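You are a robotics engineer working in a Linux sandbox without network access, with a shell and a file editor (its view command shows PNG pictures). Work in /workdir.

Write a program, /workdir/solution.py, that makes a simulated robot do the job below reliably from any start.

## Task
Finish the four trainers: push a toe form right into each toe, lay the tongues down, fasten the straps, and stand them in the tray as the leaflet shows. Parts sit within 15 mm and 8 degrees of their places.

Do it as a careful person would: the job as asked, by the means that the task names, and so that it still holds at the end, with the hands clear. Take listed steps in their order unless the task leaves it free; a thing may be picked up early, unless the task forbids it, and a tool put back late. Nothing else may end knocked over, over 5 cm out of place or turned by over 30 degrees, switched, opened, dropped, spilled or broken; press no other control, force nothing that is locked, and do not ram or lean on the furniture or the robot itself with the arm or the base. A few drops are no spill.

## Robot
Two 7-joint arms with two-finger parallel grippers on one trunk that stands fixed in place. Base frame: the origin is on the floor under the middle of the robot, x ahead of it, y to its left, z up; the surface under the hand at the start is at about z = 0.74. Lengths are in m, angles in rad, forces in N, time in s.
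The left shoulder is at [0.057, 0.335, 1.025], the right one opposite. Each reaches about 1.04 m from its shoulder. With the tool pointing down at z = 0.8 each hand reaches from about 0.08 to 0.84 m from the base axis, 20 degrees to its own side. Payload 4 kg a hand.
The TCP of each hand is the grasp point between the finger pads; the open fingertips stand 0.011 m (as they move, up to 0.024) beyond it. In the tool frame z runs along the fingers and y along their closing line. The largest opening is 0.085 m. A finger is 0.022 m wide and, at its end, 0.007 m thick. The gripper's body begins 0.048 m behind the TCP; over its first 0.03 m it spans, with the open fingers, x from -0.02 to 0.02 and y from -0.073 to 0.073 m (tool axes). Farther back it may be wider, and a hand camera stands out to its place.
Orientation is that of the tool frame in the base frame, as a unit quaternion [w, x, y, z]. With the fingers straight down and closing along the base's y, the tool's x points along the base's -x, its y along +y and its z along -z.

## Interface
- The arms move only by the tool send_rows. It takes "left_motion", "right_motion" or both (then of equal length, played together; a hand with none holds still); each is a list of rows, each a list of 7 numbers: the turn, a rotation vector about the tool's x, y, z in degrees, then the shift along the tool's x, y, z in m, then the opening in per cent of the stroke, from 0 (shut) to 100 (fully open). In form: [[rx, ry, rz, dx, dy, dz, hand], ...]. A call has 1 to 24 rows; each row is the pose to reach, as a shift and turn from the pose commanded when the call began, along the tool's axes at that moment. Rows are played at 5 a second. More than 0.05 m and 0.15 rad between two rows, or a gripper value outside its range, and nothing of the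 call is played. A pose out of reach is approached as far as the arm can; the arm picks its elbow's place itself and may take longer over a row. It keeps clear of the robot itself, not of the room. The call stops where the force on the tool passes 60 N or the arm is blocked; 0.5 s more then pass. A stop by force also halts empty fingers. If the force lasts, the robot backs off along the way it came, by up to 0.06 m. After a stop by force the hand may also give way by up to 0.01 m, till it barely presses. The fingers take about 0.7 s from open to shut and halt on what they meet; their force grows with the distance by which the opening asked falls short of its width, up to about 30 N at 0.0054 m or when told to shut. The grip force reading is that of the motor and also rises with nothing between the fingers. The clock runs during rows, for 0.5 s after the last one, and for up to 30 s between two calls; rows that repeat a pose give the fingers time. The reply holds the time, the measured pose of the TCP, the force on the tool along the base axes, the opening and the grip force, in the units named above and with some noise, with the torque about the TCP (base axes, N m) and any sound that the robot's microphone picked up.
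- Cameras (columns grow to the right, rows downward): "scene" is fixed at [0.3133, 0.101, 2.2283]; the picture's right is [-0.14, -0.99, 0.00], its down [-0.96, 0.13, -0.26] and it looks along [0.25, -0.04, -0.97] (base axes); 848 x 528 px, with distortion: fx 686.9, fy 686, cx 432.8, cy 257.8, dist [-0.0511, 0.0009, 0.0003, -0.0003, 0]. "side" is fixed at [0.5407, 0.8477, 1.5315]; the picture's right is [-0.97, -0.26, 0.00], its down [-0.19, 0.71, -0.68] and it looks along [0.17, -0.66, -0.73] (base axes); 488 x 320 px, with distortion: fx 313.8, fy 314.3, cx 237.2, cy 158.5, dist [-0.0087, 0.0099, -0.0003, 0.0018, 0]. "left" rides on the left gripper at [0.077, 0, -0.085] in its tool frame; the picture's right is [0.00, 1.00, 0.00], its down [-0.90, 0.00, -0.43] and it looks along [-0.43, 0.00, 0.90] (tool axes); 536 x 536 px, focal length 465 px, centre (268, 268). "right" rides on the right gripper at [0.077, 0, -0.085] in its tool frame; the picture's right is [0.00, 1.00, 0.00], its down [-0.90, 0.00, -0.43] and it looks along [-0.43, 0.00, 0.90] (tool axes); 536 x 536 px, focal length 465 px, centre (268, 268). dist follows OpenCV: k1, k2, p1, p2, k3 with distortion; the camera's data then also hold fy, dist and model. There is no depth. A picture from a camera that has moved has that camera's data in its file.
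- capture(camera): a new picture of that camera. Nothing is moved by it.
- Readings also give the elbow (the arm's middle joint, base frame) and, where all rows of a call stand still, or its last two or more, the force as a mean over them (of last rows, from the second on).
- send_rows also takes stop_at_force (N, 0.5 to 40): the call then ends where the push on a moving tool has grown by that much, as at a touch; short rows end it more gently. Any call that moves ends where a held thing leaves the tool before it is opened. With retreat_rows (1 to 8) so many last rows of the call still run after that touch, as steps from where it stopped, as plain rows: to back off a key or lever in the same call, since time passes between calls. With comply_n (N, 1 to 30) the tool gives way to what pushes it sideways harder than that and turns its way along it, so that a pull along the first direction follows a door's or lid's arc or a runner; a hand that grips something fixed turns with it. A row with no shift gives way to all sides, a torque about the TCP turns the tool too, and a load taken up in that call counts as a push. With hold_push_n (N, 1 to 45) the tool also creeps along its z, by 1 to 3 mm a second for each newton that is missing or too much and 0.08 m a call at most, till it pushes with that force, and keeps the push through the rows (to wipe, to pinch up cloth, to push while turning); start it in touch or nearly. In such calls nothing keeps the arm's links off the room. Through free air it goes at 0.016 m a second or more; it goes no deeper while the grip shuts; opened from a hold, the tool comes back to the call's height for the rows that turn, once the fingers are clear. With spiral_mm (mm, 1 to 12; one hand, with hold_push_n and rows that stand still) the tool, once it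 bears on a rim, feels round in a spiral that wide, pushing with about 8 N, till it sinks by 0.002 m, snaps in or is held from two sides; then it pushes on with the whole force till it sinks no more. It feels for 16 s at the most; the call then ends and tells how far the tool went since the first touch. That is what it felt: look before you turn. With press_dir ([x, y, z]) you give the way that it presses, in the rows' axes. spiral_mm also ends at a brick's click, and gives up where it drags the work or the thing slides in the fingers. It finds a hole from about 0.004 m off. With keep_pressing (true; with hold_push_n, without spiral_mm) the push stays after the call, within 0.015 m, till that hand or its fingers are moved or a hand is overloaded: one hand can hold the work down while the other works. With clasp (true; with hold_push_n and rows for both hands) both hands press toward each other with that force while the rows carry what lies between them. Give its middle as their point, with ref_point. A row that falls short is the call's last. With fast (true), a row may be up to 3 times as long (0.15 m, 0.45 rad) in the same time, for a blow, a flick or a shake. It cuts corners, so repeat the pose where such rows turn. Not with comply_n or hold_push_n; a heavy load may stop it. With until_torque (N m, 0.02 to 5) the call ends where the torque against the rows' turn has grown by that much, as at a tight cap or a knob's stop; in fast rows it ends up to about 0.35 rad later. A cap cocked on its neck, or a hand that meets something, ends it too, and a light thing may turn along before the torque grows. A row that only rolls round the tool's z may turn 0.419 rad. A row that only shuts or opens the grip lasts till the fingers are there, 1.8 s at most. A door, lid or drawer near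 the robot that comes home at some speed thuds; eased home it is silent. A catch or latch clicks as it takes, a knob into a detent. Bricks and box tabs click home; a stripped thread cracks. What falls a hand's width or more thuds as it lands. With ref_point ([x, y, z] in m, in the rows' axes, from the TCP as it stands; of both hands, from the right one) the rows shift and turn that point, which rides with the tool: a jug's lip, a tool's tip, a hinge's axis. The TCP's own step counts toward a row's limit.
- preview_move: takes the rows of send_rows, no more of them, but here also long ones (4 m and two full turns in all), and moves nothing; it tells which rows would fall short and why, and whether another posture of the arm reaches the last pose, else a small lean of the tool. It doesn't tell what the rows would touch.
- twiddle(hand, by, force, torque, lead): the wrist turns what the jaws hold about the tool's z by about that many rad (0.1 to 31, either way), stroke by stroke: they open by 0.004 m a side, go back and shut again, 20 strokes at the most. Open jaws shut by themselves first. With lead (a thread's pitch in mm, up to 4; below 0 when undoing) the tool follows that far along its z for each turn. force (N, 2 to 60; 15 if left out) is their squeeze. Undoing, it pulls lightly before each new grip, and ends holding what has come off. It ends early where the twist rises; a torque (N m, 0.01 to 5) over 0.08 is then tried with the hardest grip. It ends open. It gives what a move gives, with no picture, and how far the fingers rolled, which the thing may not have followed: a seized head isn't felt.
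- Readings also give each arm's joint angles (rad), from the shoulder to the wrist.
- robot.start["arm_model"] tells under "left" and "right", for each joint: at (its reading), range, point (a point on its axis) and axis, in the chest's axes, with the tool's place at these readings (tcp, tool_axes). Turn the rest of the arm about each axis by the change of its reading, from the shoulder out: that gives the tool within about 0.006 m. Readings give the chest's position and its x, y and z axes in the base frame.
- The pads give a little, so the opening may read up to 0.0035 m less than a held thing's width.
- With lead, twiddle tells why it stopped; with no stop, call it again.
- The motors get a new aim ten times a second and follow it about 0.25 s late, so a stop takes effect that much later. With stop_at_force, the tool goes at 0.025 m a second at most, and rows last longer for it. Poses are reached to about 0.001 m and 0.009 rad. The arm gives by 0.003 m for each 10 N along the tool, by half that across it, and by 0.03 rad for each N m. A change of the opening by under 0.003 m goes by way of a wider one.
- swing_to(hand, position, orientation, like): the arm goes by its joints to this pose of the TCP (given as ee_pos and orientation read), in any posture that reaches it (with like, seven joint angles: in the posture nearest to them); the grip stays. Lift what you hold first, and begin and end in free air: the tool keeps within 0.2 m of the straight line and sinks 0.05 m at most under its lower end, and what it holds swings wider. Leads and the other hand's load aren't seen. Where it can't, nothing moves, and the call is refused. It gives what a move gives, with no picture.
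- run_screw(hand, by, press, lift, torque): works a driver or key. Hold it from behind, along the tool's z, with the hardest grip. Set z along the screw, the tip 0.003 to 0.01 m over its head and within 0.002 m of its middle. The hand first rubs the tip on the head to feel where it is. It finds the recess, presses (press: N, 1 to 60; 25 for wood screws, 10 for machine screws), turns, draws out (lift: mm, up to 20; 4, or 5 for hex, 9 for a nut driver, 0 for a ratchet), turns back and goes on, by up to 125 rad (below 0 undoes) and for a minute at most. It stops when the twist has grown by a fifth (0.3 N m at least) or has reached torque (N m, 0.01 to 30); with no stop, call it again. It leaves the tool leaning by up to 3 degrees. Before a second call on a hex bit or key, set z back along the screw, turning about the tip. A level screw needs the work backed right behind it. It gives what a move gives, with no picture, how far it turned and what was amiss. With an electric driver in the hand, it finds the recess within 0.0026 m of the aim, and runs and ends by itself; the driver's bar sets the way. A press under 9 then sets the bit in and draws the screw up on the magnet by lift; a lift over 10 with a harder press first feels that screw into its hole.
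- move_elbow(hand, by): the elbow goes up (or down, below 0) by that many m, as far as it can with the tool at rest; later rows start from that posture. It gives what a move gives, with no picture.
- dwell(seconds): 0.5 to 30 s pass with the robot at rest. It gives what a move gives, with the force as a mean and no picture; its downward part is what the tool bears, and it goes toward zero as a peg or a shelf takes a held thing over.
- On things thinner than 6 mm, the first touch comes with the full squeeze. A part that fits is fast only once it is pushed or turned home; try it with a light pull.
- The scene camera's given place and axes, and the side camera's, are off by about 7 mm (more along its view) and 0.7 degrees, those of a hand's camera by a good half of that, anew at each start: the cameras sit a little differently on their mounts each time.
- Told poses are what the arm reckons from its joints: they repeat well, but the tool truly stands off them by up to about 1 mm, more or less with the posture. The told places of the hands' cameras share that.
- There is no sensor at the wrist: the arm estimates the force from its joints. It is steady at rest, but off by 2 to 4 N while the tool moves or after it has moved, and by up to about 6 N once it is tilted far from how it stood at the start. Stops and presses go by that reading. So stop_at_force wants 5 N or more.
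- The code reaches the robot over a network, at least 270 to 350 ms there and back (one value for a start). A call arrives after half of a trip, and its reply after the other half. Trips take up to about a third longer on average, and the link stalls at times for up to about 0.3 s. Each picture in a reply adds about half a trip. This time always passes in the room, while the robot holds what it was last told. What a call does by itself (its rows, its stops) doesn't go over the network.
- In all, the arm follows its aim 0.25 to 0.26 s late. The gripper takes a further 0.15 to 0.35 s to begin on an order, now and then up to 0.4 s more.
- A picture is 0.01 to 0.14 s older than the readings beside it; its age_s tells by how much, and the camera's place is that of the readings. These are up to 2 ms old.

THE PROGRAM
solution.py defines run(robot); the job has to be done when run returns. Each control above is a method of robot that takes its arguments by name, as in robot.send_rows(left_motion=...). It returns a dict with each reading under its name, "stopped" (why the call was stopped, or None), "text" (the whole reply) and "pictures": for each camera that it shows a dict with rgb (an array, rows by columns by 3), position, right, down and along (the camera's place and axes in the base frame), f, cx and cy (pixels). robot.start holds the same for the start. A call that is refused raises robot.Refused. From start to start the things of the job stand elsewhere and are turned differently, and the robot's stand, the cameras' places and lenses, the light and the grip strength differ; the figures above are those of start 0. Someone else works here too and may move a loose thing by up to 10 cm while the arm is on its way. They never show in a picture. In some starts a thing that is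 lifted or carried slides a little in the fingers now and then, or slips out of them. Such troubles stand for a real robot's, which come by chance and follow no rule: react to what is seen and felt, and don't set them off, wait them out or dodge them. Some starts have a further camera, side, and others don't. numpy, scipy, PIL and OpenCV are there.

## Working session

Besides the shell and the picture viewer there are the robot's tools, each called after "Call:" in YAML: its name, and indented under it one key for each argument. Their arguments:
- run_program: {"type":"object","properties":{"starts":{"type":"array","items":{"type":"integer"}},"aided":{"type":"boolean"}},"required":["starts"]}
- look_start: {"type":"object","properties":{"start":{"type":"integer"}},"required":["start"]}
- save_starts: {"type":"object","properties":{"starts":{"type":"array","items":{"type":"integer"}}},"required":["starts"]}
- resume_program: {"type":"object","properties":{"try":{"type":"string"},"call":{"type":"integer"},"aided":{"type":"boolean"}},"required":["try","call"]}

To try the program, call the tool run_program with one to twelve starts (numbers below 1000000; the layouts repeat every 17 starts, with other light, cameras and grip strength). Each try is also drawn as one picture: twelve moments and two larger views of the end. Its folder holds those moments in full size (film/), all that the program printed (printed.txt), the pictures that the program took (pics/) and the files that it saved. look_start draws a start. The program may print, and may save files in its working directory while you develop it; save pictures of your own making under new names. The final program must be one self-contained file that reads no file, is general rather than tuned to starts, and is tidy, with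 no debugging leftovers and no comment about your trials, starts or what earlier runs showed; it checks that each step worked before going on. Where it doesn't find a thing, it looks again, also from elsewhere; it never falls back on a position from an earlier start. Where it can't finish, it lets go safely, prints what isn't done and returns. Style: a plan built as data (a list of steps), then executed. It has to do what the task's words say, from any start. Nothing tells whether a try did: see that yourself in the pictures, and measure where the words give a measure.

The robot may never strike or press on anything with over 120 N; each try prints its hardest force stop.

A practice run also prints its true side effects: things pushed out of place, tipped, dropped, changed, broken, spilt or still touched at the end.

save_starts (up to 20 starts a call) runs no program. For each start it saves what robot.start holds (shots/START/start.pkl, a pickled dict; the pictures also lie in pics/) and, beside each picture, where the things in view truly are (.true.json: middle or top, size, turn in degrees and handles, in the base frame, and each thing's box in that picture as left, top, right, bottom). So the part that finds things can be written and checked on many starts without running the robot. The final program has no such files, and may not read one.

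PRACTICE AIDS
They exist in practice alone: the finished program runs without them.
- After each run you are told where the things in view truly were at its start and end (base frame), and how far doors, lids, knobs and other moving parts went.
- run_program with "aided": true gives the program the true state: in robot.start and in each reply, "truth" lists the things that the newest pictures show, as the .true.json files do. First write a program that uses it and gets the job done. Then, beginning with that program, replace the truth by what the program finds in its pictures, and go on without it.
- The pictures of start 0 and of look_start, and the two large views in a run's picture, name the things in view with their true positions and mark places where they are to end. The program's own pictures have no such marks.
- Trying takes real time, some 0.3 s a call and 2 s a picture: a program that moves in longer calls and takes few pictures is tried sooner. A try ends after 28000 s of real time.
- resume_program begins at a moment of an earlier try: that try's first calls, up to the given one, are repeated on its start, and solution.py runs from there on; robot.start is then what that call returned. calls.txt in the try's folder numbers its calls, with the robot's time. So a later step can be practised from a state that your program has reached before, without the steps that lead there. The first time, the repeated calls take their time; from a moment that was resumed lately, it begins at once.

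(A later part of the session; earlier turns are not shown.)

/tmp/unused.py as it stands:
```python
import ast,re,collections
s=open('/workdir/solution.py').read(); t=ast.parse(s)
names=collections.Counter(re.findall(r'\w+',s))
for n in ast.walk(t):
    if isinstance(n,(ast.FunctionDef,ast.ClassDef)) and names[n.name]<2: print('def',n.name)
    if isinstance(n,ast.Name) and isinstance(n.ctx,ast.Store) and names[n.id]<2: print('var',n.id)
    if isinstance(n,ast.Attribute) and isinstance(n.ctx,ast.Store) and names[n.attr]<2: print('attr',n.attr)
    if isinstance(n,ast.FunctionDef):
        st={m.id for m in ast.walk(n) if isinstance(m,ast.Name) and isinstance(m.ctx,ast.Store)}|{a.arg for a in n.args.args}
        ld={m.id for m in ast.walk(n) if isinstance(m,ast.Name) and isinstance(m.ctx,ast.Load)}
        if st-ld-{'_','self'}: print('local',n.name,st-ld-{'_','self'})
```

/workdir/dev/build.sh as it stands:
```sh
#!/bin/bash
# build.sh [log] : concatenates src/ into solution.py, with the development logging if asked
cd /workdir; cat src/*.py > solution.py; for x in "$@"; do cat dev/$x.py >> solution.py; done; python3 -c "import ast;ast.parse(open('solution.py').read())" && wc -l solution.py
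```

View /workdir/runs/039_start158/film.png

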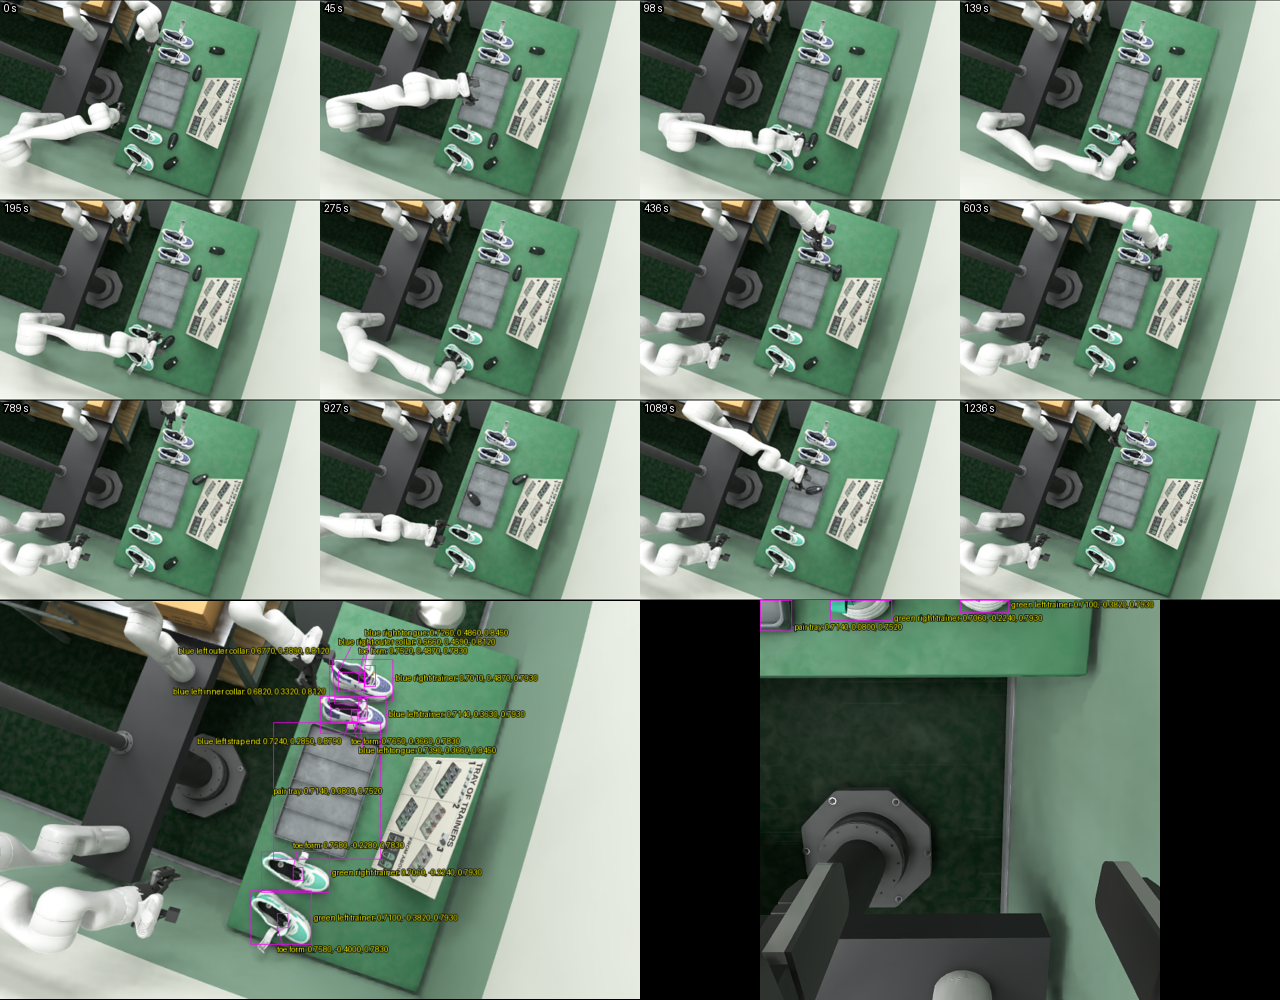

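```bash
cd /workdir && cat src/8_*.py
```

```text
# ---------------------------------------------------------------------------------- the work

# The spot on each kind of thing that a camera is aimed at, and from what height over the table.
CLOSE_LOOKS = {Form: (mm(0, 0, 20), 0.34), Shoe: (mm(-30, 0, 55), 0.39), Tray: (mm(0, 0, 15), 0.55)}


def require(chosen, what):
    if not chosen:
        raise Setback(f"found no way to {what}")
    return chosen


class Worker:
    def __init__(self, robot):
        self.hands = [Hand(robot, side) for side in HANDS]
        self.stalls = Counter()  # tries in a row that did not bring the form on in each shoe
        self.seats = {}  # how the form sat in each shoe before the last try at it
        self.tray_shift = 0.0  # how far pushed forms have shoved the tray
        self.bench = Bench()
        self.bench.table = Table(0.0, *(hand.arm.shoulder[1] * 1.4 for hand in self.hands[::-1]))

    # Getting about

    def rise(self, hand):
        goal = self.bench.planner().raised(hand, hand.asked_pose, Leg([], hand.gap))
        rise = goal[2, 3] - hand.pose[2, 3]
        if rise > 0.01:
            hand.must_move([over(hand, hand.asked_pose, rise), goal], 0.02)

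    def travel(self, hand, goal, posture):
        planner = self.bench.planner()
        self.rise(hand)
        if planner.swing_is_clear(hand, posture) and hand.swing(goal, posture):
            return
        resting = planner.posture_for(hand, hand.rest, [])[1]
        if not (planner.swing_is_clear(hand, resting) and hand.swing(hand.rest, resting)):
            hand.must_move([pose(hand.rest[:3, 3], aim(heading(hand.asked_pose)))])
            hand.swing(hand.rest, resting)
        if not (planner.swing_is_clear(hand, posture) and hand.swing(goal, posture)):
            hand.must_move([goal])

    def retire(self, hand):
        if math.dist(hand.pose[:3, 3], hand.rest[:3, 3]) > 0.02:
            self.travel(hand, hand.rest, self.bench.planner().posture_for(hand, hand.rest, [])[1])

    def begin(self, chosen, what):
        """Take the hand to the start of a motion, with the other hand out of its way."""
        hand = require(chosen, what).hand
        for other in self.hands:
            if other is not hand:
                self.retire(other)
        self.rise(hand)
        hand.set_gap(chosen.legs[0].gap)
        self.travel(hand, chosen.entry, chosen.posture)
        return hand, [leg.goals for leg in chosen.legs]

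    def best(self, family, thing, *details, hands=None):
        return self.bench.planner(thing).best(
            option for hand in hands or self.hands for option in family(hand, thing, *details))

    # Looking

    def face(self, spot, height, hands=None, yaws=None):
        options = [replace(option, cost=option.cost + 2 * abs(spot[1] - hand.pose[1, 3]))
                   for hand in hands or self.hands
                   for option in looks(hand, np.asarray(spot), height, self.bench.table, yaws)]
        return self.begin(self.bench.planner().best(options), "look there")[0]

    def survey_views(self, thorough):
        """(hand, spot, yaws); views turned against each other tie down a camera's mount."""
        for hand in self.hands:
            y = hand.arm.shoulder[1]
            views = [(0.76, 0.1, None), (0.78, y + 0.1, None), (0.72, y, None),
                     (0.70, 1.3 * y + 0.06, [math.copysign(60, y)]),
                     (0.72, 0.5 * y + 0.04, [math.copysign(30, -y)])]
            if thorough:
                views = [(0.95, y - 0.1, None), (0.95, y + 0.25, None), (0.65, y + 0.3, None),
                         (0.62, y - 0.1, None)]
            yield from ((hand, (*spot, TABLE_Z), yaws) for *spot, yaws in views)

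    def survey(self):
        """Calibrate the hand cameras and find the table and everything on it."""
        shots = []
        for thorough in (False, True):
            for hand, spot, yaws in self.survey_views(thorough):
                with suppress(Setback):
                    shots.append((hand, self.face(spot, 0.55, [hand], yaws).capture()))
            for hand in self.hands:
                hand.mount = calibrate_mount([shot for by, shot in shots if by is hand])
            if self.bench.discover([Picture(shot, by.mount, FULL_GAP) for by, shot in shots]):
                break
        if not self.bench.tray:
            raise Setback("the tray was not found")
        self.read_label()

    def read_label(self):
        """Turn the tray's frame round if the wall that faces the robot bears no label."""
        tray = self.bench.tray
        for distance in (0.30, 0.25, 0.35):
            hand = self.begin(self.bench.planner().best(
                option for hand in self.hands for option in label_looks(hand, tray, distance)),
                "read the tray's label")[0]
            contrast = label_contrast(hand.picture(), tray)
            if contrast and not 1.12 < contrast < 1.35:
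                break
        if not contrast:
            raise Setback("the tray's wall could not be seen")
        if contrast < 1.22:
            tray.pose = tray.pose @ level(0, 0, 180)

    def show(self, thing, spot, height):
        """A picture of a spot, with the poses brought up to date; None if it lacks the thing."""
        picture = self.face(spot, height).picture()
        return picture if thing in self.bench.track(picture, thing) else None

    def search(self, thing):
        """Look for a thing round where it was, then over the whole table."""
        spots = {spot for thorough in (False, True)
                 for _, spot, yaws in self.survey_views(thorough) if not yaws}
        for spot in [thing.pose[:3, 3], *sorted(spots, key=partial(math.dist, thing.pose[:3, 3]))]:
            with suppress(Setback):
                if self.show(thing, spot, 0.55):
                    return True
            if isinstance(thing, Form) and not self.bench.lacks_forms():
                break
        self.bench.write_off(thing)
        return False

    def look_at(self, thing):
        """A picture from right over a thing, with all poses brought up to date."""
        spot, height = CLOSE_LOOKS[type(thing)]
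        for _ in range(3):
            for lost in list(self.bench.missing):
                if lost in self.bench.missing and not self.search(lost) and lost is thing:
                    raise Setback(f"the {thing} is nowhere to be seen")
            before = thing.pose
            picture = self.show(thing, carry(before, spot), height)
            if not picture:
                self.bench.missing.add(thing)
            elif apart(before, thing.pose)[0] < 0.03:
                return picture
        raise Setback(f"lost sight of the {thing}")

    def inspect(self, shoe):
        """See how far the work on a shoe has come; a laid tongue hides the form."""
        picture = self.look_at(shoe)
        shoe.tongue_down, shoe.strapped = closures(picture, shoe)
        if shoe.seat and not shoe.tongue_down:
            shoe.seat = form_seat(picture, shoe)

    def glance(self, hand, thing):
        """Make sure from close by that a thing is still where the hand is heading for it."""
        picture = hand.picture()
        mask = self.bench.mask(picture, thing, hand.held())
        if picture.in_view(thing, mask) > 0.15:
            best = fit(thing, [(picture, mask)], 0.004, 0.001)[0]
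            if picture.score(thing, mask) < 0.72 * max(best, 0) - 1500:
                raise Setback(f"the {thing} is not where it was")

    # Holding things

    def let_go(self, hand):
        """Open the fingers; returns the thing, now believed to stand right below."""
        (thing,), hand.load = hand.held(), None
        hand.set_gap(max(hand.gap + 0.01, hand.grip.opening))
        floor = TRAY_FLOOR if self.bench.tray.holds(thing.pose[:3, 3]) else 0
        resting = level(*thing.pose[:2, 3], heading(thing.pose), TABLE_Z + floor)
        if isinstance(thing, Form):
            self.bench.forms.append(thing)
        else:
            thing = next(shoe for shoe in self.bench.shoes if str(shoe) == str(thing))
        thing.pose = resting
        return thing

    def put_back(self, hand):
        """Take the held thing back the way it came and stand it where it was."""
        start, *way = hand.trail
        back = [tool for tool in way[::-1] if math.dist(tool[:3, 3], start[:3, 3]) > 0.02]
        if hand.move(back, 0.005, touch=14):
            hand.move([start], 0.005, touch=6)

    def recover(self):
        """After a setback: put down gently what the hands still hold and bring them up."""
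        for hand in self.hands:
            if hand.load:
                hand.move([hand.asked_pose] * 3)
                if hand.feels_something():
                    self.put_back(hand)
                self.bench.missing.add(self.let_go(hand))
            with suppress(Setback):
                self.rise(hand)

    # Toe forms

    def carry_form(self, form, chosen, out_of=None):
        """Pick a form up and take it to where it is wanted; returns the legs that are left."""
        hand, (hover, down, lift, way, arrive, *_) = self.begin(chosen, "pick up a toe form")
        hand.must_move(hover)
        self.glance(hand, out_of or form)
        deeper = shifted(down[-1], z=-0.002 * min(len(self.bench.fruitless), 3))
        self.bench.fruitless.append(chosen)
        if not hand.move([deeper], 0.005, touch=8) and hand.pose[2, 3] > down[-1][2, 3] + 0.004:
            raise Setback("the fingers came down on something")
        hand.take(form, chosen.purpose[0])
        if not out_of:
            self.bench.forms.remove(form)
        hand.feel_hold()
        hand.must_move(subdivided(hand.asked_pose, lift, 0.013) + way + arrive, 0.041)
        hand.feel_hold()
        self.bench.fruitless.clear()
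        return chosen.legs[5:]

    def move_form(self, form, chosen, out_of=None):
        hand, (lower, away, leave) = chosen.hand, self.carry_form(form, chosen, out_of)
        hand.must_move(lower.goals[:1])
        hand.move(lower.goals[1:], 0.005, touch=6)
        self.let_go(hand).tries = 0
        hand.must_move(away.goals[1:], 0.012)
        hand.must_move(leave.goals)

    def insert_form(self, form, shoe, chosen):
        hand, shoe.seat = chosen.hand, Seat()
        near, lodge, *fork = self.carry_form(form, chosen)
        self.glance(hand, shoe)
        hand.must_move(near.goals, 0.015)
        arrived = hand.move(lodge.goals, 0.005, touch=8)
        if not arrived and hand.pose[2, 3] > lodge.goals[0][2, 3] + 0.008:
            raise Setback(f"the form did not go into the {shoe}")
        hand.load = None
        self.work_fork(hand, fork)

    def plan_delivery(self, planner, form, ways_in):
        """The motion that takes a form from where it lies to one of the ways into a shoe."""
        return cheapest(planner.linked(pick, way_in) for way_in in ways_in
                        if (pick := planner.best(picks(way_in.hand, form, [way_in.purpose]))))

    def tray_spots(self, planner, form, way_in):
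        """(rough cost, whether it can go on from there, form at a free place in the tray)."""
        def stretch(thing):
            return max(math.dist(way_in.hand.arm.shoulder, thing.pose[:3, 3]), 0.68)

        spots = []
        for bay, x, yaw in itertools.product(range(4), (-0.055, 0, 0.055), range(0, 360, 15)):
            there = replace(form, pose=self.bench.tray.bay(bay) @ level(x, 0, yaw))
            if planner.room_for(there.cloud()) < 0.006:
                continue
            cost = np.dot(apart(form.pose, there.pose), (8, 0.01)) - 8 * x + 3 * abs(bay - 1.5)
            if pick := planner.best(picks(way_in.hand, there, [way_in.purpose])):
                onward = pick.cost + np.dot(apart(pick.entry, way_in.entry), (8, 0.02))
                spots.append((cost + onward, True, there))
            elif stretch(there) < stretch(form) - 0.02:
                spots.append((cost + 18 * stretch(there), False, there))
        return sorted(spots, key=lambda spot: spot[0])

    def plan_staging(self, planner, form, ways_in):
        """The motion that sets a form down in the tray, turned for a grip from behind."""
        def with_spots(pick):
            for cost, final, there in spots:
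                if down := planner.best(set_downs(pick.hand, pick.purpose, there)):
                    total = down.cost + pick.purpose.cost + cost
                    yield pick, replace(down, cost=total), final and there

        grips = list(itertools.islice(planner.ranked(
            option for hand in self.hands for option in picks(hand, form, carry_grips(form))), 12))
        spots = self.tray_spots(planner, form, ways_in[0]) if grips else []
        pairs = sorted((pair for pick in grips for pair in itertools.islice(with_spots(pick), 4)),
                       key=lambda pair: pair[0].cost + pair[1].cost)
        moves = (planner.linked(pick, down) for pick, down, there in pairs
                 if not there or self.plan_delivery(planner, there, ways_in[:1]))
        return cheapest(itertools.islice(filter(None, moves), 8))

    def plan_nudge(self, planner, form):
        """The first of the fewest and surest pushes that leave a form where it can be gripped."""
        hand = min(self.hands, key=lambda hand: math.dist(hand.arm.shoulder, form.pose[:3, 3]))
        wrists = np.array([carry(grip.tool, (0, 0, -hand.arm.wrist)) for grip in carry_grips(form)])
        queue, reached, numbers, tray = [], {}, itertools.count(), self.bench.tray
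        spares_tray = self.tray_shift > 0.024 and not tray.holds(form.pose[:3, 3])

        def branch(start, spent, first):
            for spot, trail in slides(start):
                stretch = np.linalg.norm(carry(trail[-1], wrists) - hand.arm.shoulder, axis=1).min()
                outlook = 3 + 100 * max(0, stretch + 0.05 - hand.arm.reach)
                heapq.heappush(queue, (spent + outlook, next(numbers), first, (spent, spot, trail)))

        def hindrance(trail):
            """Only a short push may brush the form against its neighbours, and seldom the tray."""
            swept = np.vstack([carry(frame, form.surface * 0.9) for frame in trail[1:]])
            if (not self.bench.table.bears(swept) or spares_tray and tray.holds(swept)
                    or any(apart(other.pose, trail[-1])[0] < 0.04
                           for other in self.bench.forms if other is not form)):
                return math.inf
            room = planner.room_for(swept)
            return ramp(room, 0.008, 0.001) if room > 0.001 else 5 if len(trail) <= 4 else math.inf

        branch(form.pose, 0, None)
        while queue and len(reached) < 150:
            *_, first, slide = heapq.heappop(queue)
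            if not slide:
                return first
            spent, spot, trail = slide
            cell = (*np.round(trail[-1][:2, 3] / 0.015), round(heading(trail[-1]) / 12))
            if (cell in reached or math.isinf(spent := spent + hindrance(trail))
                    or not (push := planner.best(nudges(hand, form, spot, trail)))):
< truncated lines 304-305 >
..., reached[cell] = spent + push.cost / 2, first or push
            grips = list(itertools.takewhile(bool, (
                planner.best(picks(hand, replace(form, pose=frame), carry_grips(form)))
                for frame in trail[:-3:-1])))
            if grips:
                outlook = sum(grip.cost for grip in grips) / 3 + 4 * (2 - len(grips))
                heapq.heappush(queue, (spent + outlook, next(numbers), reached[cell], None))
            branch(trail[-1], spent + 1, reached[cell])
        firsts = [first for *_, first, slide in sorted(queue) if not slide]
        return next(iter(firsts or reached.values()), None)

    def nudge_form(self, form, chosen):
        hand, (hover, down, push, away, leave) = self.begin(chosen, "get at a toe form")
        hand.must_move(hover)
        self.glance(hand, form)
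        self.bench.fruitless.append(chosen)
        hand.must_move(down, 0.005, touch=8)
        if hand.move(push, 0.005, touch=8):
            self.bench.fruitless.pop()
            form.pose = chosen.purpose
            hand.must_move(away, 0.012)
            hand.must_move(leave)
        tray, before = self.bench.tray, self.bench.tray.pose
        if tray.holds(carry(chosen.purpose, form.surface * 1.15)):
            self.look_at(tray)
            self.tray_shift += apart(before, tray.pose)[0]

    def free_spots(self, planner, near):
        """Places in the tray with room for a form to settle, the nearest first."""
        tray = self.bench.tray
        away = 180 * round(heading(tray.pose) / 180)
        spots = [tray.bay(bay) @ level(0, 0, away) @ level(x, 0, yaw) for bay in range(4)
                 for x in (0.04, 0) for yaw in (0, 15, -15, 30, -30)]
        return sorted((spot for spot in spots if planner.room_for(Form(spot).cloud()) > 0.006),
                      key=lambda spot: apart(spot, near)[0] + 2 * apart(spot, tray.pose)[0])

    def plan_flips(self, planner, form):
        """Ways to set an upturned form down on its nose, so that it settles the right way up."""
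        stands = [replace(form, pose=spot @ ON_NOSE @ inverse(UPTURN))
                  for spot in self.free_spots(planner, form.pose)]
        flips = planner.ranked(replace(option, cost=option.cost + number / 10)
                               for number, there in enumerate(stands)
                               for hand in self.hands for grip in FLIP_GRIPS
                               for option in set_downs(hand, grip, there))
        return require(list(itertools.islice(flips, 12)), "turn a toe form over")

    def extract_form(self, shoe, x):
        """Take a form that has rolled over out of a shoe and lay it in the tray."""
        self.bench.fruitless.clear()
        pinch = require(self.best(extractions, shoe, x), f"reach into the {shoe}")
        hand, grip, planner = pinch.hand, pinch.purpose, self.bench.planner()
        lying = pose(mm(0, 0, 36), turn("y", 22)) @ ON_SIDE
        downs = planner.ranked(option for spot in self.free_spots(planner, shoe.pose)[:8]
                               for option in set_downs(hand, grip, Form(spot @ lying)))
        chosen = require(next(filter(None, (planner.linked(pinch, down) for down in downs)), None),
                         f"take a toe form out of the {shoe}")
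        self.move_form(Form(None), chosen, shoe)

    def recover_form(self):
        """Find a form that was lost, and get it off a shoe if it has fallen on one."""
        def stray_at(shoe):
            return self.bench.lacks_forms() and self.bench.stray_form(self.look_at(shoe), shoe)

        for shoe in self.bench.shoes:
            if form := stray_at(shoe):
                x, y, _ = carry(inverse(shoe.pose), form.pose[:3, 3])
                if shoe.side * y > 0 and abs(x) < 0.07 and self.best(strap_sweeps, shoe):
                    self.stroke(shoe, strap_sweeps, 7)
                    form = stray_at(shoe)
            if form:
                self.clear_space(form)
        if self.bench.lacks_forms():
            self.bench.forms.append(form := Form(self.bench.tray.pose))
            self.bench.missing.add(form)
            self.search(form)

    def handiest_form(self, ways_in):
        hand = ways_in[0].hand

        def effort(form):
            planner = self.bench.planner(form)
            if self.plan_delivery(planner, form, ways_in):
                return form.tries - 6
            pick = planner.best(picks(hand, form, carry_grips(form)))
            awkwardness = pick.cost / 4 if pick else 2
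            if self.bench.tray.holds(form.pose[:3, 3]):
                return form.tries + awkwardness - 5
            other_side = abs(form.pose[1, 3] - hand.arm.shoulder[1]) > 0.35
            return form.tries / 3 + awkwardness + 5 * other_side

        if self.bench.lacks_forms():
            self.recover_form()
        if not self.bench.forms:
            raise DeadEnd("no toe form is left on the table")
        return min(self.bench.forms, key=effort)

    def put_form_in(self, shoe):
        """Lead a form into the shoe; first push or turn it till it can be gripped from behind."""
        def plan_ways_in():
            return list(filter(None, (self.best(insertions, shoe, grip) for grip in LEAD_GRIPS)))

        first_ways = require(plan_ways_in(), f"reach into the {shoe}")
        for _ in range(10):
            form = self.handiest_form(first_ways)
            form.tries += 1
            try:
                self.look_at(form)
            except Setback:
                self.clear_space(form)
                raise
            planner = self.bench.planner(form)
            ways = self.plan_flips(planner, form) if form.upturned else plan_ways_in()
            move = None
            if form.tries < 6 or form.tries % 3:  # else it resists the grips and gets a push
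                lies_free = planner.room_for(form.cloud()) > 0.001
                move = lies_free and self.plan_delivery(planner, form, ways)
                if move and not form.upturned:
                    self.insert_form(form, shoe, move)
                    return
                move = move or self.plan_staging(planner, form, ways or first_ways)
            if move:
                self.move_form(form, move)
            elif not self.clear_space(form):
                self.nudge_form(form, self.plan_nudge(planner, form))
            self.look_at(shoe)
            if move:
                self.make_room(shoe)
        raise Setback("got no toe form into the hand")

    def work_fork(self, hand, legs):
        for leg in legs:
            hand.set_gap(leg.gap)
            hand.move(leg.goals, *((0.008, None) if leg in legs[-2:] else (0.005, 12)))
        self.rise(hand)

    def ease_form(self, shoe, family):
        chosen = self.best(family, shoe)
        hand = self.begin(chosen, f"reach into the {shoe}")[0]
        self.glance(hand, shoe)
        self.work_fork(hand, chosen.legs)

    # Work on a shoe

    def stroke(self, shoe, family, force, *details):
        chosen = self.best(family, shoe, *details)
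        hand, (lead, stroke, away, _) = self.begin(chosen, f"work on the {shoe}")
        hand.must_move(lead)
        self.glance(hand, shoe)
        hand.move(stroke, 0.005, touch=force)
        if math.dist(hand.pose[:3, 3], stroke[-1][:3, 3]) < 0.015:
            hand.set_gap(chosen.legs[2].gap)
            hand.set_gap(chosen.legs[1].gap)
            hand.must_move(away, 0.02)
        self.rise(hand)
        return chosen

    def fill(self, shoe):
        """Bring the form one stage on, by another means if the last one gained nothing."""
        self.make_room(shoe)
        seat, before = shoe.seat, self.seats.get(shoe)
        stalled = seat and before and seat.lie == before.lie and (
            seat.shortfall >= before.shortfall - 4)
        self.seats[shoe], self.stalls[shoe] = seat, self.stalls[shoe] + 1 if stalled else 0
        if not seat:
            self.put_form_in(shoe)
            return
        push = partial(self.stroke, shoe, form_pushes, 12, seat)
        press = partial(self.stroke, shoe, form_presses, 9, seat)
        edge = partial(self.stroke, shoe, heel_strokes, 9)
        ease, tip = (partial(self.ease_form, shoe, kind) for kind in (form_easings, form_tippings))
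        extracts = [partial(self.extract_form, shoe, x) for x in (-45, -38, -54, -62)]
        if seat.lie != "flat":
            means = {"perched": [ease, ease, *extracts], "rolled": [*extracts, ease, push],
                     "standing": [tip, ease, tip, push, *extracts]}[seat.lie]
        elif seat.shortfall > 55 or seat.shortfall > 46 and abs(seat.skew) > 6:
            means = [edge, edge, push, edge, ease, extracts[0]]
        elif seat.shortfall > 46:
            means = [push, edge, push, ease]
        elif seat.shortfall >= HOME:
            means = [press, push] if seat.shortfall < 15 else [push, press]
        else:
            means = [push]
            shoe.straightenings += 1
        means[self.stalls[shoe] % len(means)]()

    def lay_tongue(self, shoe):
        """Lay the tongue down, unless the form has come loose from the toe meanwhile."""
        if not shoe.seat or shoe.seat.shortfall > 2 * HOME:
            self.fill(shoe)
            return
        self.make_room(shoe)
        self.bench.fruitless.append(self.stroke(shoe, tongue_strokes, 7))
        shoe.tongue_down = True

    def fasten_strap(self, shoe):
        self.make_room(shoe)
        self.bench.fruitless.append(self.stroke(shoe, strap_strokes, 9))
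        shoe.strapped = True

    # Moving shoes

    def move_shoe(self, shoe, chosen):
        hand, (hover, down, lift, way, lower, away, leave) = self.begin(chosen, f"move the {shoe}")
        grip = chosen.purpose[0]
        hand.must_move(hover)
        self.glance(hand, shoe)
        hand.must_move(down, 0.005, touch=12)
        hand.take(shoe, grip)
        for goals, step in ((lift, 0.012), (way + lower[:1], 0.03)):
            hand.feel_hold()
            hand.must_move(goals, step)
        hand.feel_hold()
        hand.move([shifted(lower[-1], z=-0.002)], 0.005, touch=7)
        self.let_go(hand)
        hand.must_move(away[1:], 0.012)
        hand.must_move(leave)

    def work_cost(self, planner, shoe):
        """The cost of the work that is left to do on a shoe where it stands."""
        families = [] if shoe.seat else [insertions]
        if not (shoe.filled or shoe.tongue_down):
            families += [heel_strokes, form_pushes, form_presses]
        families += [] if shoe.tongue_down else [tongue_strokes]
        families += [] if shoe.strapped else [
            lambda hand, at: strap_strokes(hand, replace(at, tongue_down=True))]
        families += [lambda hand, at: shoe_moves(hand, replace(at, tongue_down=True, strapped=True),
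                                                 at.pose, SHOE_GRIPS, [0.04])]
        worst = 0
        for family in families:
            chosen = planner.best(option for hand in self.hands for option in family(hand, shoe))
            if not chosen:
                return math.inf
            worst = max(worst, chosen.cost)
        return worst

    def shift_shoe(self, planner, shoe, cost_at, farthest=60):
        """Slide a shoe to the least costly place nearby. False if there is none."""
        def best_move(there, grips, heights):
            return planner.best(option for hand in self.hands
                                for option in shoe_moves(hand, shoe, there.pose, grips, heights))

        yaw = heading(shoe.pose)
        changes = sorted((math.hypot(x, y, straighten * yaw) / 40, x, y, straighten)
                         for x in range(-200, farthest + 1, 20) for y in range(-90, 91, 15)
                         for straighten in (0, 0.5, 1))
        moves = []
        for cost, x, y, straighten in changes:
            there = replace(shoe, pose=level(*(shoe.pose[:2, 3] + mm(x, y)), yaw * (1 - straighten),
                                             TABLE_Z))
            if not self.bench.table.bears(there.cloud()) or planner.room_for(there.cloud()) < 0.006:
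                continue
            cost += cost_at(there)
            if math.isfinite(cost):
                move = (best_move(there, SHOE_GRIPS, (0.008, 0.04))
                        or best_move(there, COLLAR_GRIPS, (0,)))
                moves += [replace(move, cost=cost + move.cost)] if move else []
            if len(moves) == 15:
                break
        if moves:
            self.move_shoe(shoe, cheapest(moves))
            self.look_at(shoe)
        return bool(moves)

    def make_room(self, shoe):
        """Shift a shoe if the work cannot be done where it stands."""
        planner = self.bench.planner(shoe)
        if math.isinf(self.work_cost(planner, shoe)):
            self.shift_shoe(planner, shoe, partial(self.work_cost, planner))

    def clear_space(self, form):
        """Shift a shoe that a form has fallen close beside. False if there is none to shift."""
        def hindrance(shoe):
            return math.inf if form.crowds(shoe.pose) else 0

        for shoe in sorted(self.bench.shoes, key=lambda shoe: apart(shoe.pose, form.pose)[0]):
            if hindrance(shoe):
                self.look_at(shoe)
                if self.shift_shoe(self.bench.planner(shoe, form), shoe, hindrance, 200):
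                    return True
        return False

    def bay_of(self, shoe):
        return self.bench.tray.bay(BAY_ORDER.index((shoe.colour, shoe.side)))

    def stands_in_bay(self, shoe):
        distance, angle = apart(shoe.pose, self.bay_of(shoe))
        return distance < 0.008 and angle < 4

    def plan_carry(self, planner, shoe):
        """The move into the shoe's bay, or into another bay from which that one can be reached."""
        def move(start, end):
            return planner.best(option for hand in self.hands for option in shoe_moves(
                hand, replace(shoe, pose=start), end, SHOE_GRIPS, (0.05, 0.13, 0.19)))

        goal, tray = self.bay_of(shoe), self.bench.tray
        stops = [tray.bay(bay) @ level(0, 0, yaw) for bay in range(4) for yaw in (0, 180)]
        return move(shoe.pose, goal) or cheapest(
            replace(first, cost=first.cost + second.cost) for stop in stops
            if planner.room_for(replace(shoe, pose=shifted(stop, z=0.03)).cloud()) > 0
            and (first := move(shoe.pose, stop)) and (second := move(stop, goal)))

    def put_in_tray(self, shoe):
        def onward_cost(there):
            return getattr(self.plan_carry(planner, there), "cost", math.inf)

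        self.look_at(self.bench.tray)
        if any(form.crowds(self.bay_of(shoe)) for form in self.bench.forms):
            raise DeadEnd("a toe form lies in the way")
        planner = self.bench.planner(shoe)
        if chosen := self.plan_carry(planner, shoe):
            self.move_shoe(shoe, chosen)
        elif not self.shift_shoe(planner, shoe, onward_cost):
            raise DeadEnd("found no way to the bay")
```

```bash
cd /workdir && dev/build.sh && awk 'length>100' solution.py | wc -l && python3 /tmp/unused.py; python3 -m pyflakes solution.py 2>&1 | head; grep -n "print\|open(\|truth" solution.py; cat src/9_*.py; head -30 solution.py
```

```text
2350 solution.py
0
python3.13: No module named pyflakes
2330:            print(f"{step.words}: {setback}")
2345:                print(f"not done: {step.words}, and what comes after it for that trainer")
2347:        print(f"not done: the whole job, since {setback}")
# ---------------------------------------------------------------------------------- the plan

@dataclass
class Step:
    words: str
    shoe: Shoe
    act: object
    is_done: object


def make_plan(worker):
    """The task's steps in its order, each for all the shoes, and a last look at every shoe."""
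    bench = worker.bench
    shoes = sorted(bench.shoes, key=lambda shoe: -apart(shoe.pose, bench.tray.pose)[0])

    def stretch(shoe):
        hand = min(worker.hands, key=lambda hand: math.dist(hand.arm.shoulder, shoe.pose[:3, 3]))
        return math.dist(hand.arm.shoulder, worker.bay_of(shoe)[:3, 3])

    stages = [("toe form in the {}", shoes, worker.fill, lambda shoe: shoe.filled),
              ("tongue of the {} down", shoes, worker.lay_tongue, lambda shoe: shoe.tongue_down),
              ("strap of the {} fastened", shoes, worker.fasten_strap, lambda shoe: shoe.strapped),
              ("{} in its bay", sorted(shoes, key=stretch, reverse=True), worker.put_in_tray,
               worker.stands_in_bay)]
    work = [Step(words.format(shoe), shoe, act, is_done)
            for words, order, act, is_done in stages for shoe in order]
    last_checks = [step for shoe in shoes for step in work[len(shoes):] if step.shoe is shoe]
    return work + last_checks


def carry_out(worker, step, rounds=20):
    """Look, act and look again till the step is seen to be done."""
    worker.bench.fruitless.clear()
    for left in range(rounds, -1, -1):
        try:
            worker.inspect(step.shoe)
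            if step.is_done(step.shoe):
                return True
            if left:
                step.act(step.shoe)
        except Setback as setback:
            print(f"{step.words}: {setback}")
            worker.recover()
            if isinstance(setback, DeadEnd):
                break
    return False


def run(robot):
    worker = Worker(robot)
    try:
        worker.survey()
        given_up = set()
        for step in make_plan(worker):
            if step.shoe not in given_up and not carry_out(worker, step):
                given_up.add(step.shoe)
                print(f"not done: {step.words}, and what comes after it for that trainer")
    except Setback as setback:
        print(f"not done: the whole job, since {setback}")
    for hand in worker.hands:
        with suppress(Setback):
            worker.retire(hand)
"""Finish four trainers: toe forms in, tongues down, straps fastened, then into the tray.

The hand cameras find the things by fitting their known shapes to the pictures. Each motion is
chosen from a family of tool poses that is checked for reach and for room, and each step of the
plan is checked by sight before the next one begins.

Poses are 4x4 matrices in metres, angles are in degrees. A thing's own frame has its origin under
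its middle, x toward its toe or nose and z up; shapes are given in that frame in millimetres.
"""
import heapq
import itertools
import math
from collections import Counter
from contextlib import suppress
from dataclasses import dataclass, replace
from functools import lru_cache, partial

import cv2
import numpy as np
from scipy.optimize import least_squares
from scipy.spatial import cKDTree
from scipy.spatial.transform import Rotation

HANDS = ("left", "right")
TABLE_Z = 0.74
FULL_GAP = 0.085


class Setback(Exception):
    """Something did not work; the step it belongs to may be tried again."""
```

Call:
run_program:
  starts: [159,160,161,162,163,164,165,166,167,168]

```text
start 159: the program ran to its end; ended at 1696 s after 729 calls; force stops 1, the hardest at 60 N; side effects: none; picture: runs/040_start159/film.png
truly, at the start (base frame, m): pair tray middle [0.711, 0.089, 0.752], turned -91.0 degrees; blue left trainer middle [0.698, 0.365, 0.793], turned -90.0 degrees; toe form middle [0.905, 0.494, 0.76], turned 179.0 degrees; blue right trainer middle [0.71, 0.528, 0.793], turned -77.0 degrees; toe form middle [0.893, 0.297, 0.76], turned 179.0 degrees; green left trainer middle [0.685, -0.331, 0.793], turned -94.0 degrees; toe form middle [0.902, -0.191, 0.76], turned -101.0 degrees; green right trainer middle [0.679, -0.201, 0.793], turned -95.0 degrees; toe form middle [0.969, -0.318, 0.76], turned -8.0 degrees; blue left strap end middle [0.702, 0.288, 0.88], turned to 68.8 degrees (shut 0.0, open 70.0); blue left inner collar middle [0.664, 0.337, 0.812], turned to -0.0 degrees (shut 0.0, open 28.0); blue left strap middle [0.701, 0.306, 0.824], turned to 86.0 degrees (shut 0.0, open 88.0); green right strap end middle [0.689,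 -0.124, 0.88], turned to 68.8 degrees (shut 0.0, open 70.0); blue left outer collar middle [0.663, 0.394, 0.812], turned to -0.0 degrees (shut 0.0, open 28.0); blue left tongue middle [0.722, 0.366, 0.845], turned to 60.0 degrees (shut 0.0, open 75.0); green right inner collar middle [0.646, -0.17, 0.812], turned to -0.0 degrees (shut 0.0, open 28.0)
truly, at the end (base frame, m): pair tray middle [0.711, 0.089, 0.752], turned -91.0 degrees; blue left trainer middle [0.713, 0.244, 0.798], turned -90.0 degrees; toe form middle [0.761, 0.141, 0.788], turned -90.0 degrees; blue right trainer middle [0.709, 0.14, 0.798], turned -90.0 degrees; toe form middle [0.764, 0.242, 0.788], turned -88.0 degrees; green left trainer middle [0.71, 0.036, 0.798], turned -91.0 degrees; toe form middle [0.76, 0.035, 0.788], turned -89.0 degrees; green right trainer middle [0.707, -0.068, 0.798], turned -91.0 degrees; toe form middle [0.758, -0.068, 0.788], turned -93.0 degrees; blue left outer collar middle [0.678, 0.273, 0.817], turned to -0.0 degrees (shut 0.0, open 28.0); blue left inner collar middle [0.678, 0.216, 0.817], turned to -0.0 degrees (shut 0.0, open 28.0); blue left tongue middle [0.708, 0.245, 0.825], turned to -0.0 degrees (shut 0.0, open 75.0); blue left strap middle [0.715, 0.227, 0.83], turned to -0.0 degrees (shut 0.0, open 88.0); blue left strap end middle [0.716, 0.276, 0.816], turned to -0.0 degrees (shut 0.0, open 70.0); blue right inner collar middle [0.675, 0.168, 0.817], turned to -0.0 degrees (shut 0.0, open 28.0); blue right strap middle [0.712, 0.157, 0.83], turned to -0.0 degrees (shut 0.0, open 88.0)
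truly, parts that move: blue left strap end turns from 0 (shut) to 70 (open) degrees: 68.8 at the start, -0 to 69.2 on the way, -0 at the end; blue left inner collar turns from 0 (shut) to 28 (open) degrees: -0 at the start, -0 to 13.1 on the way, -0 at the end; blue left strap turns from 0 (shut) to 88 (open) degrees: 86 at the start, -0 to 86.5 on the way, -0 at the end; green right strap end turns from 0 (shut) to 70 (open) degrees: 68.8 at the start, -0 to 69.9 on the way, -0 at the end; blue left outer collar turns from 0 (shut) to 28 (open) degrees: -0 at the start, -0 to 9.9 on the way, -0 at the end; blue left tongue turns from 0 (shut) to 75 (open) degrees: 60 at the start, -0 to 61.3 on the way, -0 at the end; green right inner collar turns from 0 (shut) to 28 (open) degrees: -0 at the start, -0 to 13.2 on the way, -0 at the end; green left strap end turns from 0 (shut) to 70 (open) degrees: 68.8 at the start, -0 to 69.5 on the way, -0 at the end
toe form in the green left trainer: the form is not where it was
toe form in the green right trainer: the right hand was stopped on its way
toe form in the green right trainer: the right hand was stopped on its way
toe form in the green right trainer: the right hand was stopped on its way

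start 160: the program ran to its end; ended at 1436 s after 611 calls; force stops 0; side effects: none; picture: runs/040_start160/film.png
truly, at the start (base frame, m): pair tray middle [0.702, 0.078, 0.752], turned 92.0 degrees; blue left trainer middle [0.713, 0.369, 0.793], turned -86.0 degrees; toe form middle [1.005, 0.4, 0.76], turned -76.0 degrees; blue right trainer middle [0.698, 0.489, 0.793], turned -90.0 degrees; toe form middle [0.883, 0.368, 0.76], turned -179.0 degrees; green left trainer middle [0.673, -0.352, 0.793], turned -89.0 degrees; toe form middle [0.957, -0.189, 0.76], turned -85.0 degrees; green right trainer middle [0.706, -0.227, 0.793], turned -89.0 degrees; toe form middle [0.894, -0.353, 0.76], turned 23.0 degrees; green right strap end middle [0.708, -0.149, 0.88], turned to 68.8 degrees (shut 0.0, open 70.0); green right inner collar middle [0.67, -0.2, 0.812], turned to -0.0 degrees (shut 0.0, open 28.0); green right outer collar middle [0.672, -0.256, 0.812], turned to -0.0 degrees (shut 0.0, open 28.0); green left outer collar middle [0.638, -0.323, 0.812], turned to -0.0 degrees (shut 0.0, open 28.0); green right strap middle [0.708, -0.167, 0.824], turned to 86.0 degrees (shut 0.0, open 88.0); green right tongue middle [0.73, -0.227, 0.845], turned to 60.0 degrees (shut 0.0, open 75.0); green left tongue middle [0.697, -0.351, 0.845], turned to 60.0 degrees (shut 0.0, open 75.0)
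truly, at the end (base frame, m): pair tray middle [0.702, 0.078, 0.752], turned 92.0 degrees; blue left trainer middle [0.706, -0.075, 0.798], turned 91.0 degrees; toe form middle [0.653, 0.024, 0.788], turned 89.0 degrees; blue right trainer middle [0.704, 0.028, 0.798], turned 91.0 degrees; toe form middle [0.655, -0.074, 0.788], turned 92.0 degrees; green left trainer middle [0.7, 0.132, 0.798], turned 92.0 degrees; toe form middle [0.649, 0.132, 0.788], turned 93.0 degrees; green right trainer middle [0.696, 0.234, 0.798], turned 92.0 degrees; toe form middle [0.647, 0.229, 0.788], turned 92.0 degrees; green right strap end middle [0.692, 0.266, 0.816], turned to -0.0 degrees (shut 0.0, open 70.0); green right strap middle [0.694, 0.217, 0.83], turned to -0.0 degrees (shut 0.0, open 88.0); green right tongue middle [0.701, 0.235, 0.825], turned to -0.0 degrees (shut 0.0, open 75.0); green right outer collar middle [0.73, 0.265, 0.817], turned to -0.0 degrees (shut 0.0, open 28.0); green left strap middle [0.697, 0.149, 0.83], turned to -0.0 degrees (shut 0.0, open 88.0); green right inner collar middle [0.732, 0.208, 0.817], turned to -0.0 degrees (shut 0.0, open 28.0); green left tongue middle [0.704, 0.131, 0.825], turned to -0.0 degrees (shut 0.0, open 75.0)
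truly, parts that move: green right strap end turns from 0 (shut) to 70 (open) degrees: 68.8 at the start, -0 to 69.2 on the way, -0 at the end; green right inner collar turns from 0 (shut) to 28 (open) degrees: -0 at the start, -0 to 12.8 on the way, -0 at the end; green right outer collar turns from 0 (shut) to 28 (open) degrees: -0 at the start, -0 to 10.5 on the way, -0 at the end; green left outer collar turns from 0 (shut) to 28 (open) degrees: -0 at the start, -0 to 10.3 on the way, -0 at the end; green right strap turns from 0 (shut) to 88 (open) degrees: 86 at the start, -0 to 86.5 on the way, -0 at the end; green right tongue turns from 0 (shut) to 75 (open) degrees: 60 at the start, -0 to 61.2 on the way, -0 at the end; green left tongue turns from 0 (shut) to 75 (open) degrees: 60 at the start, -0 to 61.1 on the way, -0 at the end; green left strap end turns from 0 (shut) to 70 (open) degrees: 68.8 at the start, -0 to 69.3 on the way, -0 at the end

start 161: the program ran to its end; ended at 1298 s after 553 calls; force stops 0; side effects: none; picture: runs/040_start161/film.png
truly, at the start (base frame, m): pair tray middle [0.717, 0.08, 0.752], turned -92.0 degrees; blue left trainer middle [0.679, 0.372, 0.793], turned -91.0 degrees; toe form middle [0.894, 0.493, 0.76], turned 103.0 degrees; blue right trainer middle [0.672, 0.544, 0.793], turned -49.0 degrees; toe form middle [0.949, 0.351, 0.76], turned 174.0 degrees; green left trainer middle [0.7, -0.359, 0.793], turned -67.0 degrees; toe form middle [0.9, -0.123, 0.76], turned -2.0 degrees; green right trainer middle [0.676, -0.2, 0.793], turned -92.0 degrees; toe form middle [0.965, -0.365, 0.76], turned -101.0 degrees; blue left strap end middle [0.68, 0.295, 0.88], turned to 68.8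 degrees (shut 0.0, open 70.0); blue left inner collar middle [0.644, 0.345, 0.812], turned to -0.0 degrees (shut 0.0, open 28.0); blue left outer collar middle [0.644, 0.402, 0.812], turned to -0.0 degrees (shut 0.0, open 28.0); blue left strap middle [0.68, 0.312, 0.824], turned to 86.0 degrees (shut 0.0, open 88.0); blue left tongue middle [0.702, 0.372, 0.845], turned to 60.0 degrees (shut 0.0, open 75.0); blue right outer collar middle [0.665, 0.499, 0.812], turned to -0.0 degrees (shut 0.0, open 28.0); blue right inner collar middle [0.628, 0.542, 0.812], turned to -0.0 degrees (shut 0.0, open 28.0)
truly, at the end (base frame, m): pair tray middle [0.717, 0.08, 0.752], turned -92.0 degrees; blue left trainer middle [0.722, 0.236, 0.798], turned -92.0 degrees; toe form middle [0.769, 0.131, 0.788], turned -92.0 degrees; blue right trainer middle [0.718, 0.133, 0.798], turned -92.0 degrees; toe form middle [0.773, 0.233, 0.788], turned -92.0 degrees; green left trainer middle [0.716, 0.028, 0.798], turned -91.0 degrees; toe form middle [0.764, -0.074, 0.788], turned -93.0 degrees; green right trainer middle [0.713, -0.074, 0.798], turned -92.0 degrees; toe form middle [0.767, 0.026, 0.788], turned -90.0 degrees; blue left outer collar middle [0.688, 0.266, 0.817], turned to -0.0 degrees (shut 0.0, open 28.0); blue left inner collar middle [0.686, 0.209, 0.817], turned to -0.0 degrees (shut 0.0, open 28.0); blue left tongue middle [0.717, 0.237, 0.825], turned to -0.0 degrees (shut 0.0, open 75.0); blue left strap middle [0.724, 0.219, 0.83], turned to -0.0 degrees (shut 0.0, open 88.0); blue left strap end middle [0.726, 0.268, 0.816], turned to -0.0 degrees (shut 0.0, open 70.0); blue right inner collar middle [0.684, 0.162, 0.817], turned to -0.0 degrees (shut 0.0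, open 28.0); blue right strap middle [0.721, 0.15, 0.83], turned to -0.0 degrees (shut 0.0, open 88.0)
truly, parts that move: blue left strap end turns from 0 (shut) to 70 (open) degrees: 68.8 at the start, -0 to 69.9 on the way, -0 at the end; blue left inner collar turns from 0 (shut) to 28 (open) degrees: -0 at the start, -0 to 12.7 on the way, -0 at the end; blue left outer collar turns from 0 (shut) to 28 (open) degrees: -0 at the start, -0 to 10.5 on the way, -0 at the end; blue left strap turns from 0 (shut) to 88 (open) degrees: 86 at the start, -0 to 87.3 on the way, -0 at the end; blue left tongue turns from 0 (shut) to 75 (open) degrees: 60 at the start, -0 to 62.6 on the way, -0 at the end; blue right outer collar turns from 0 (shut) to 28 (open) degrees: -0 at the start, -0 to 10.8 on the way, -0 at the end; blue right inner collar turns from 0 (shut) to 28 (open) degrees: -0 at the start, -0 to 12.6 on the way, -0 at the end; green left outer collar turns from 0 (shut) to 28 (open) degrees: -0 at the start, -0 to 10.2 on the way, -0 at the end

start 162: the program ran to its end; ended at 1350 s after 570 calls; force stops 0; side effects: none; picture: runs/040_start162/film.png
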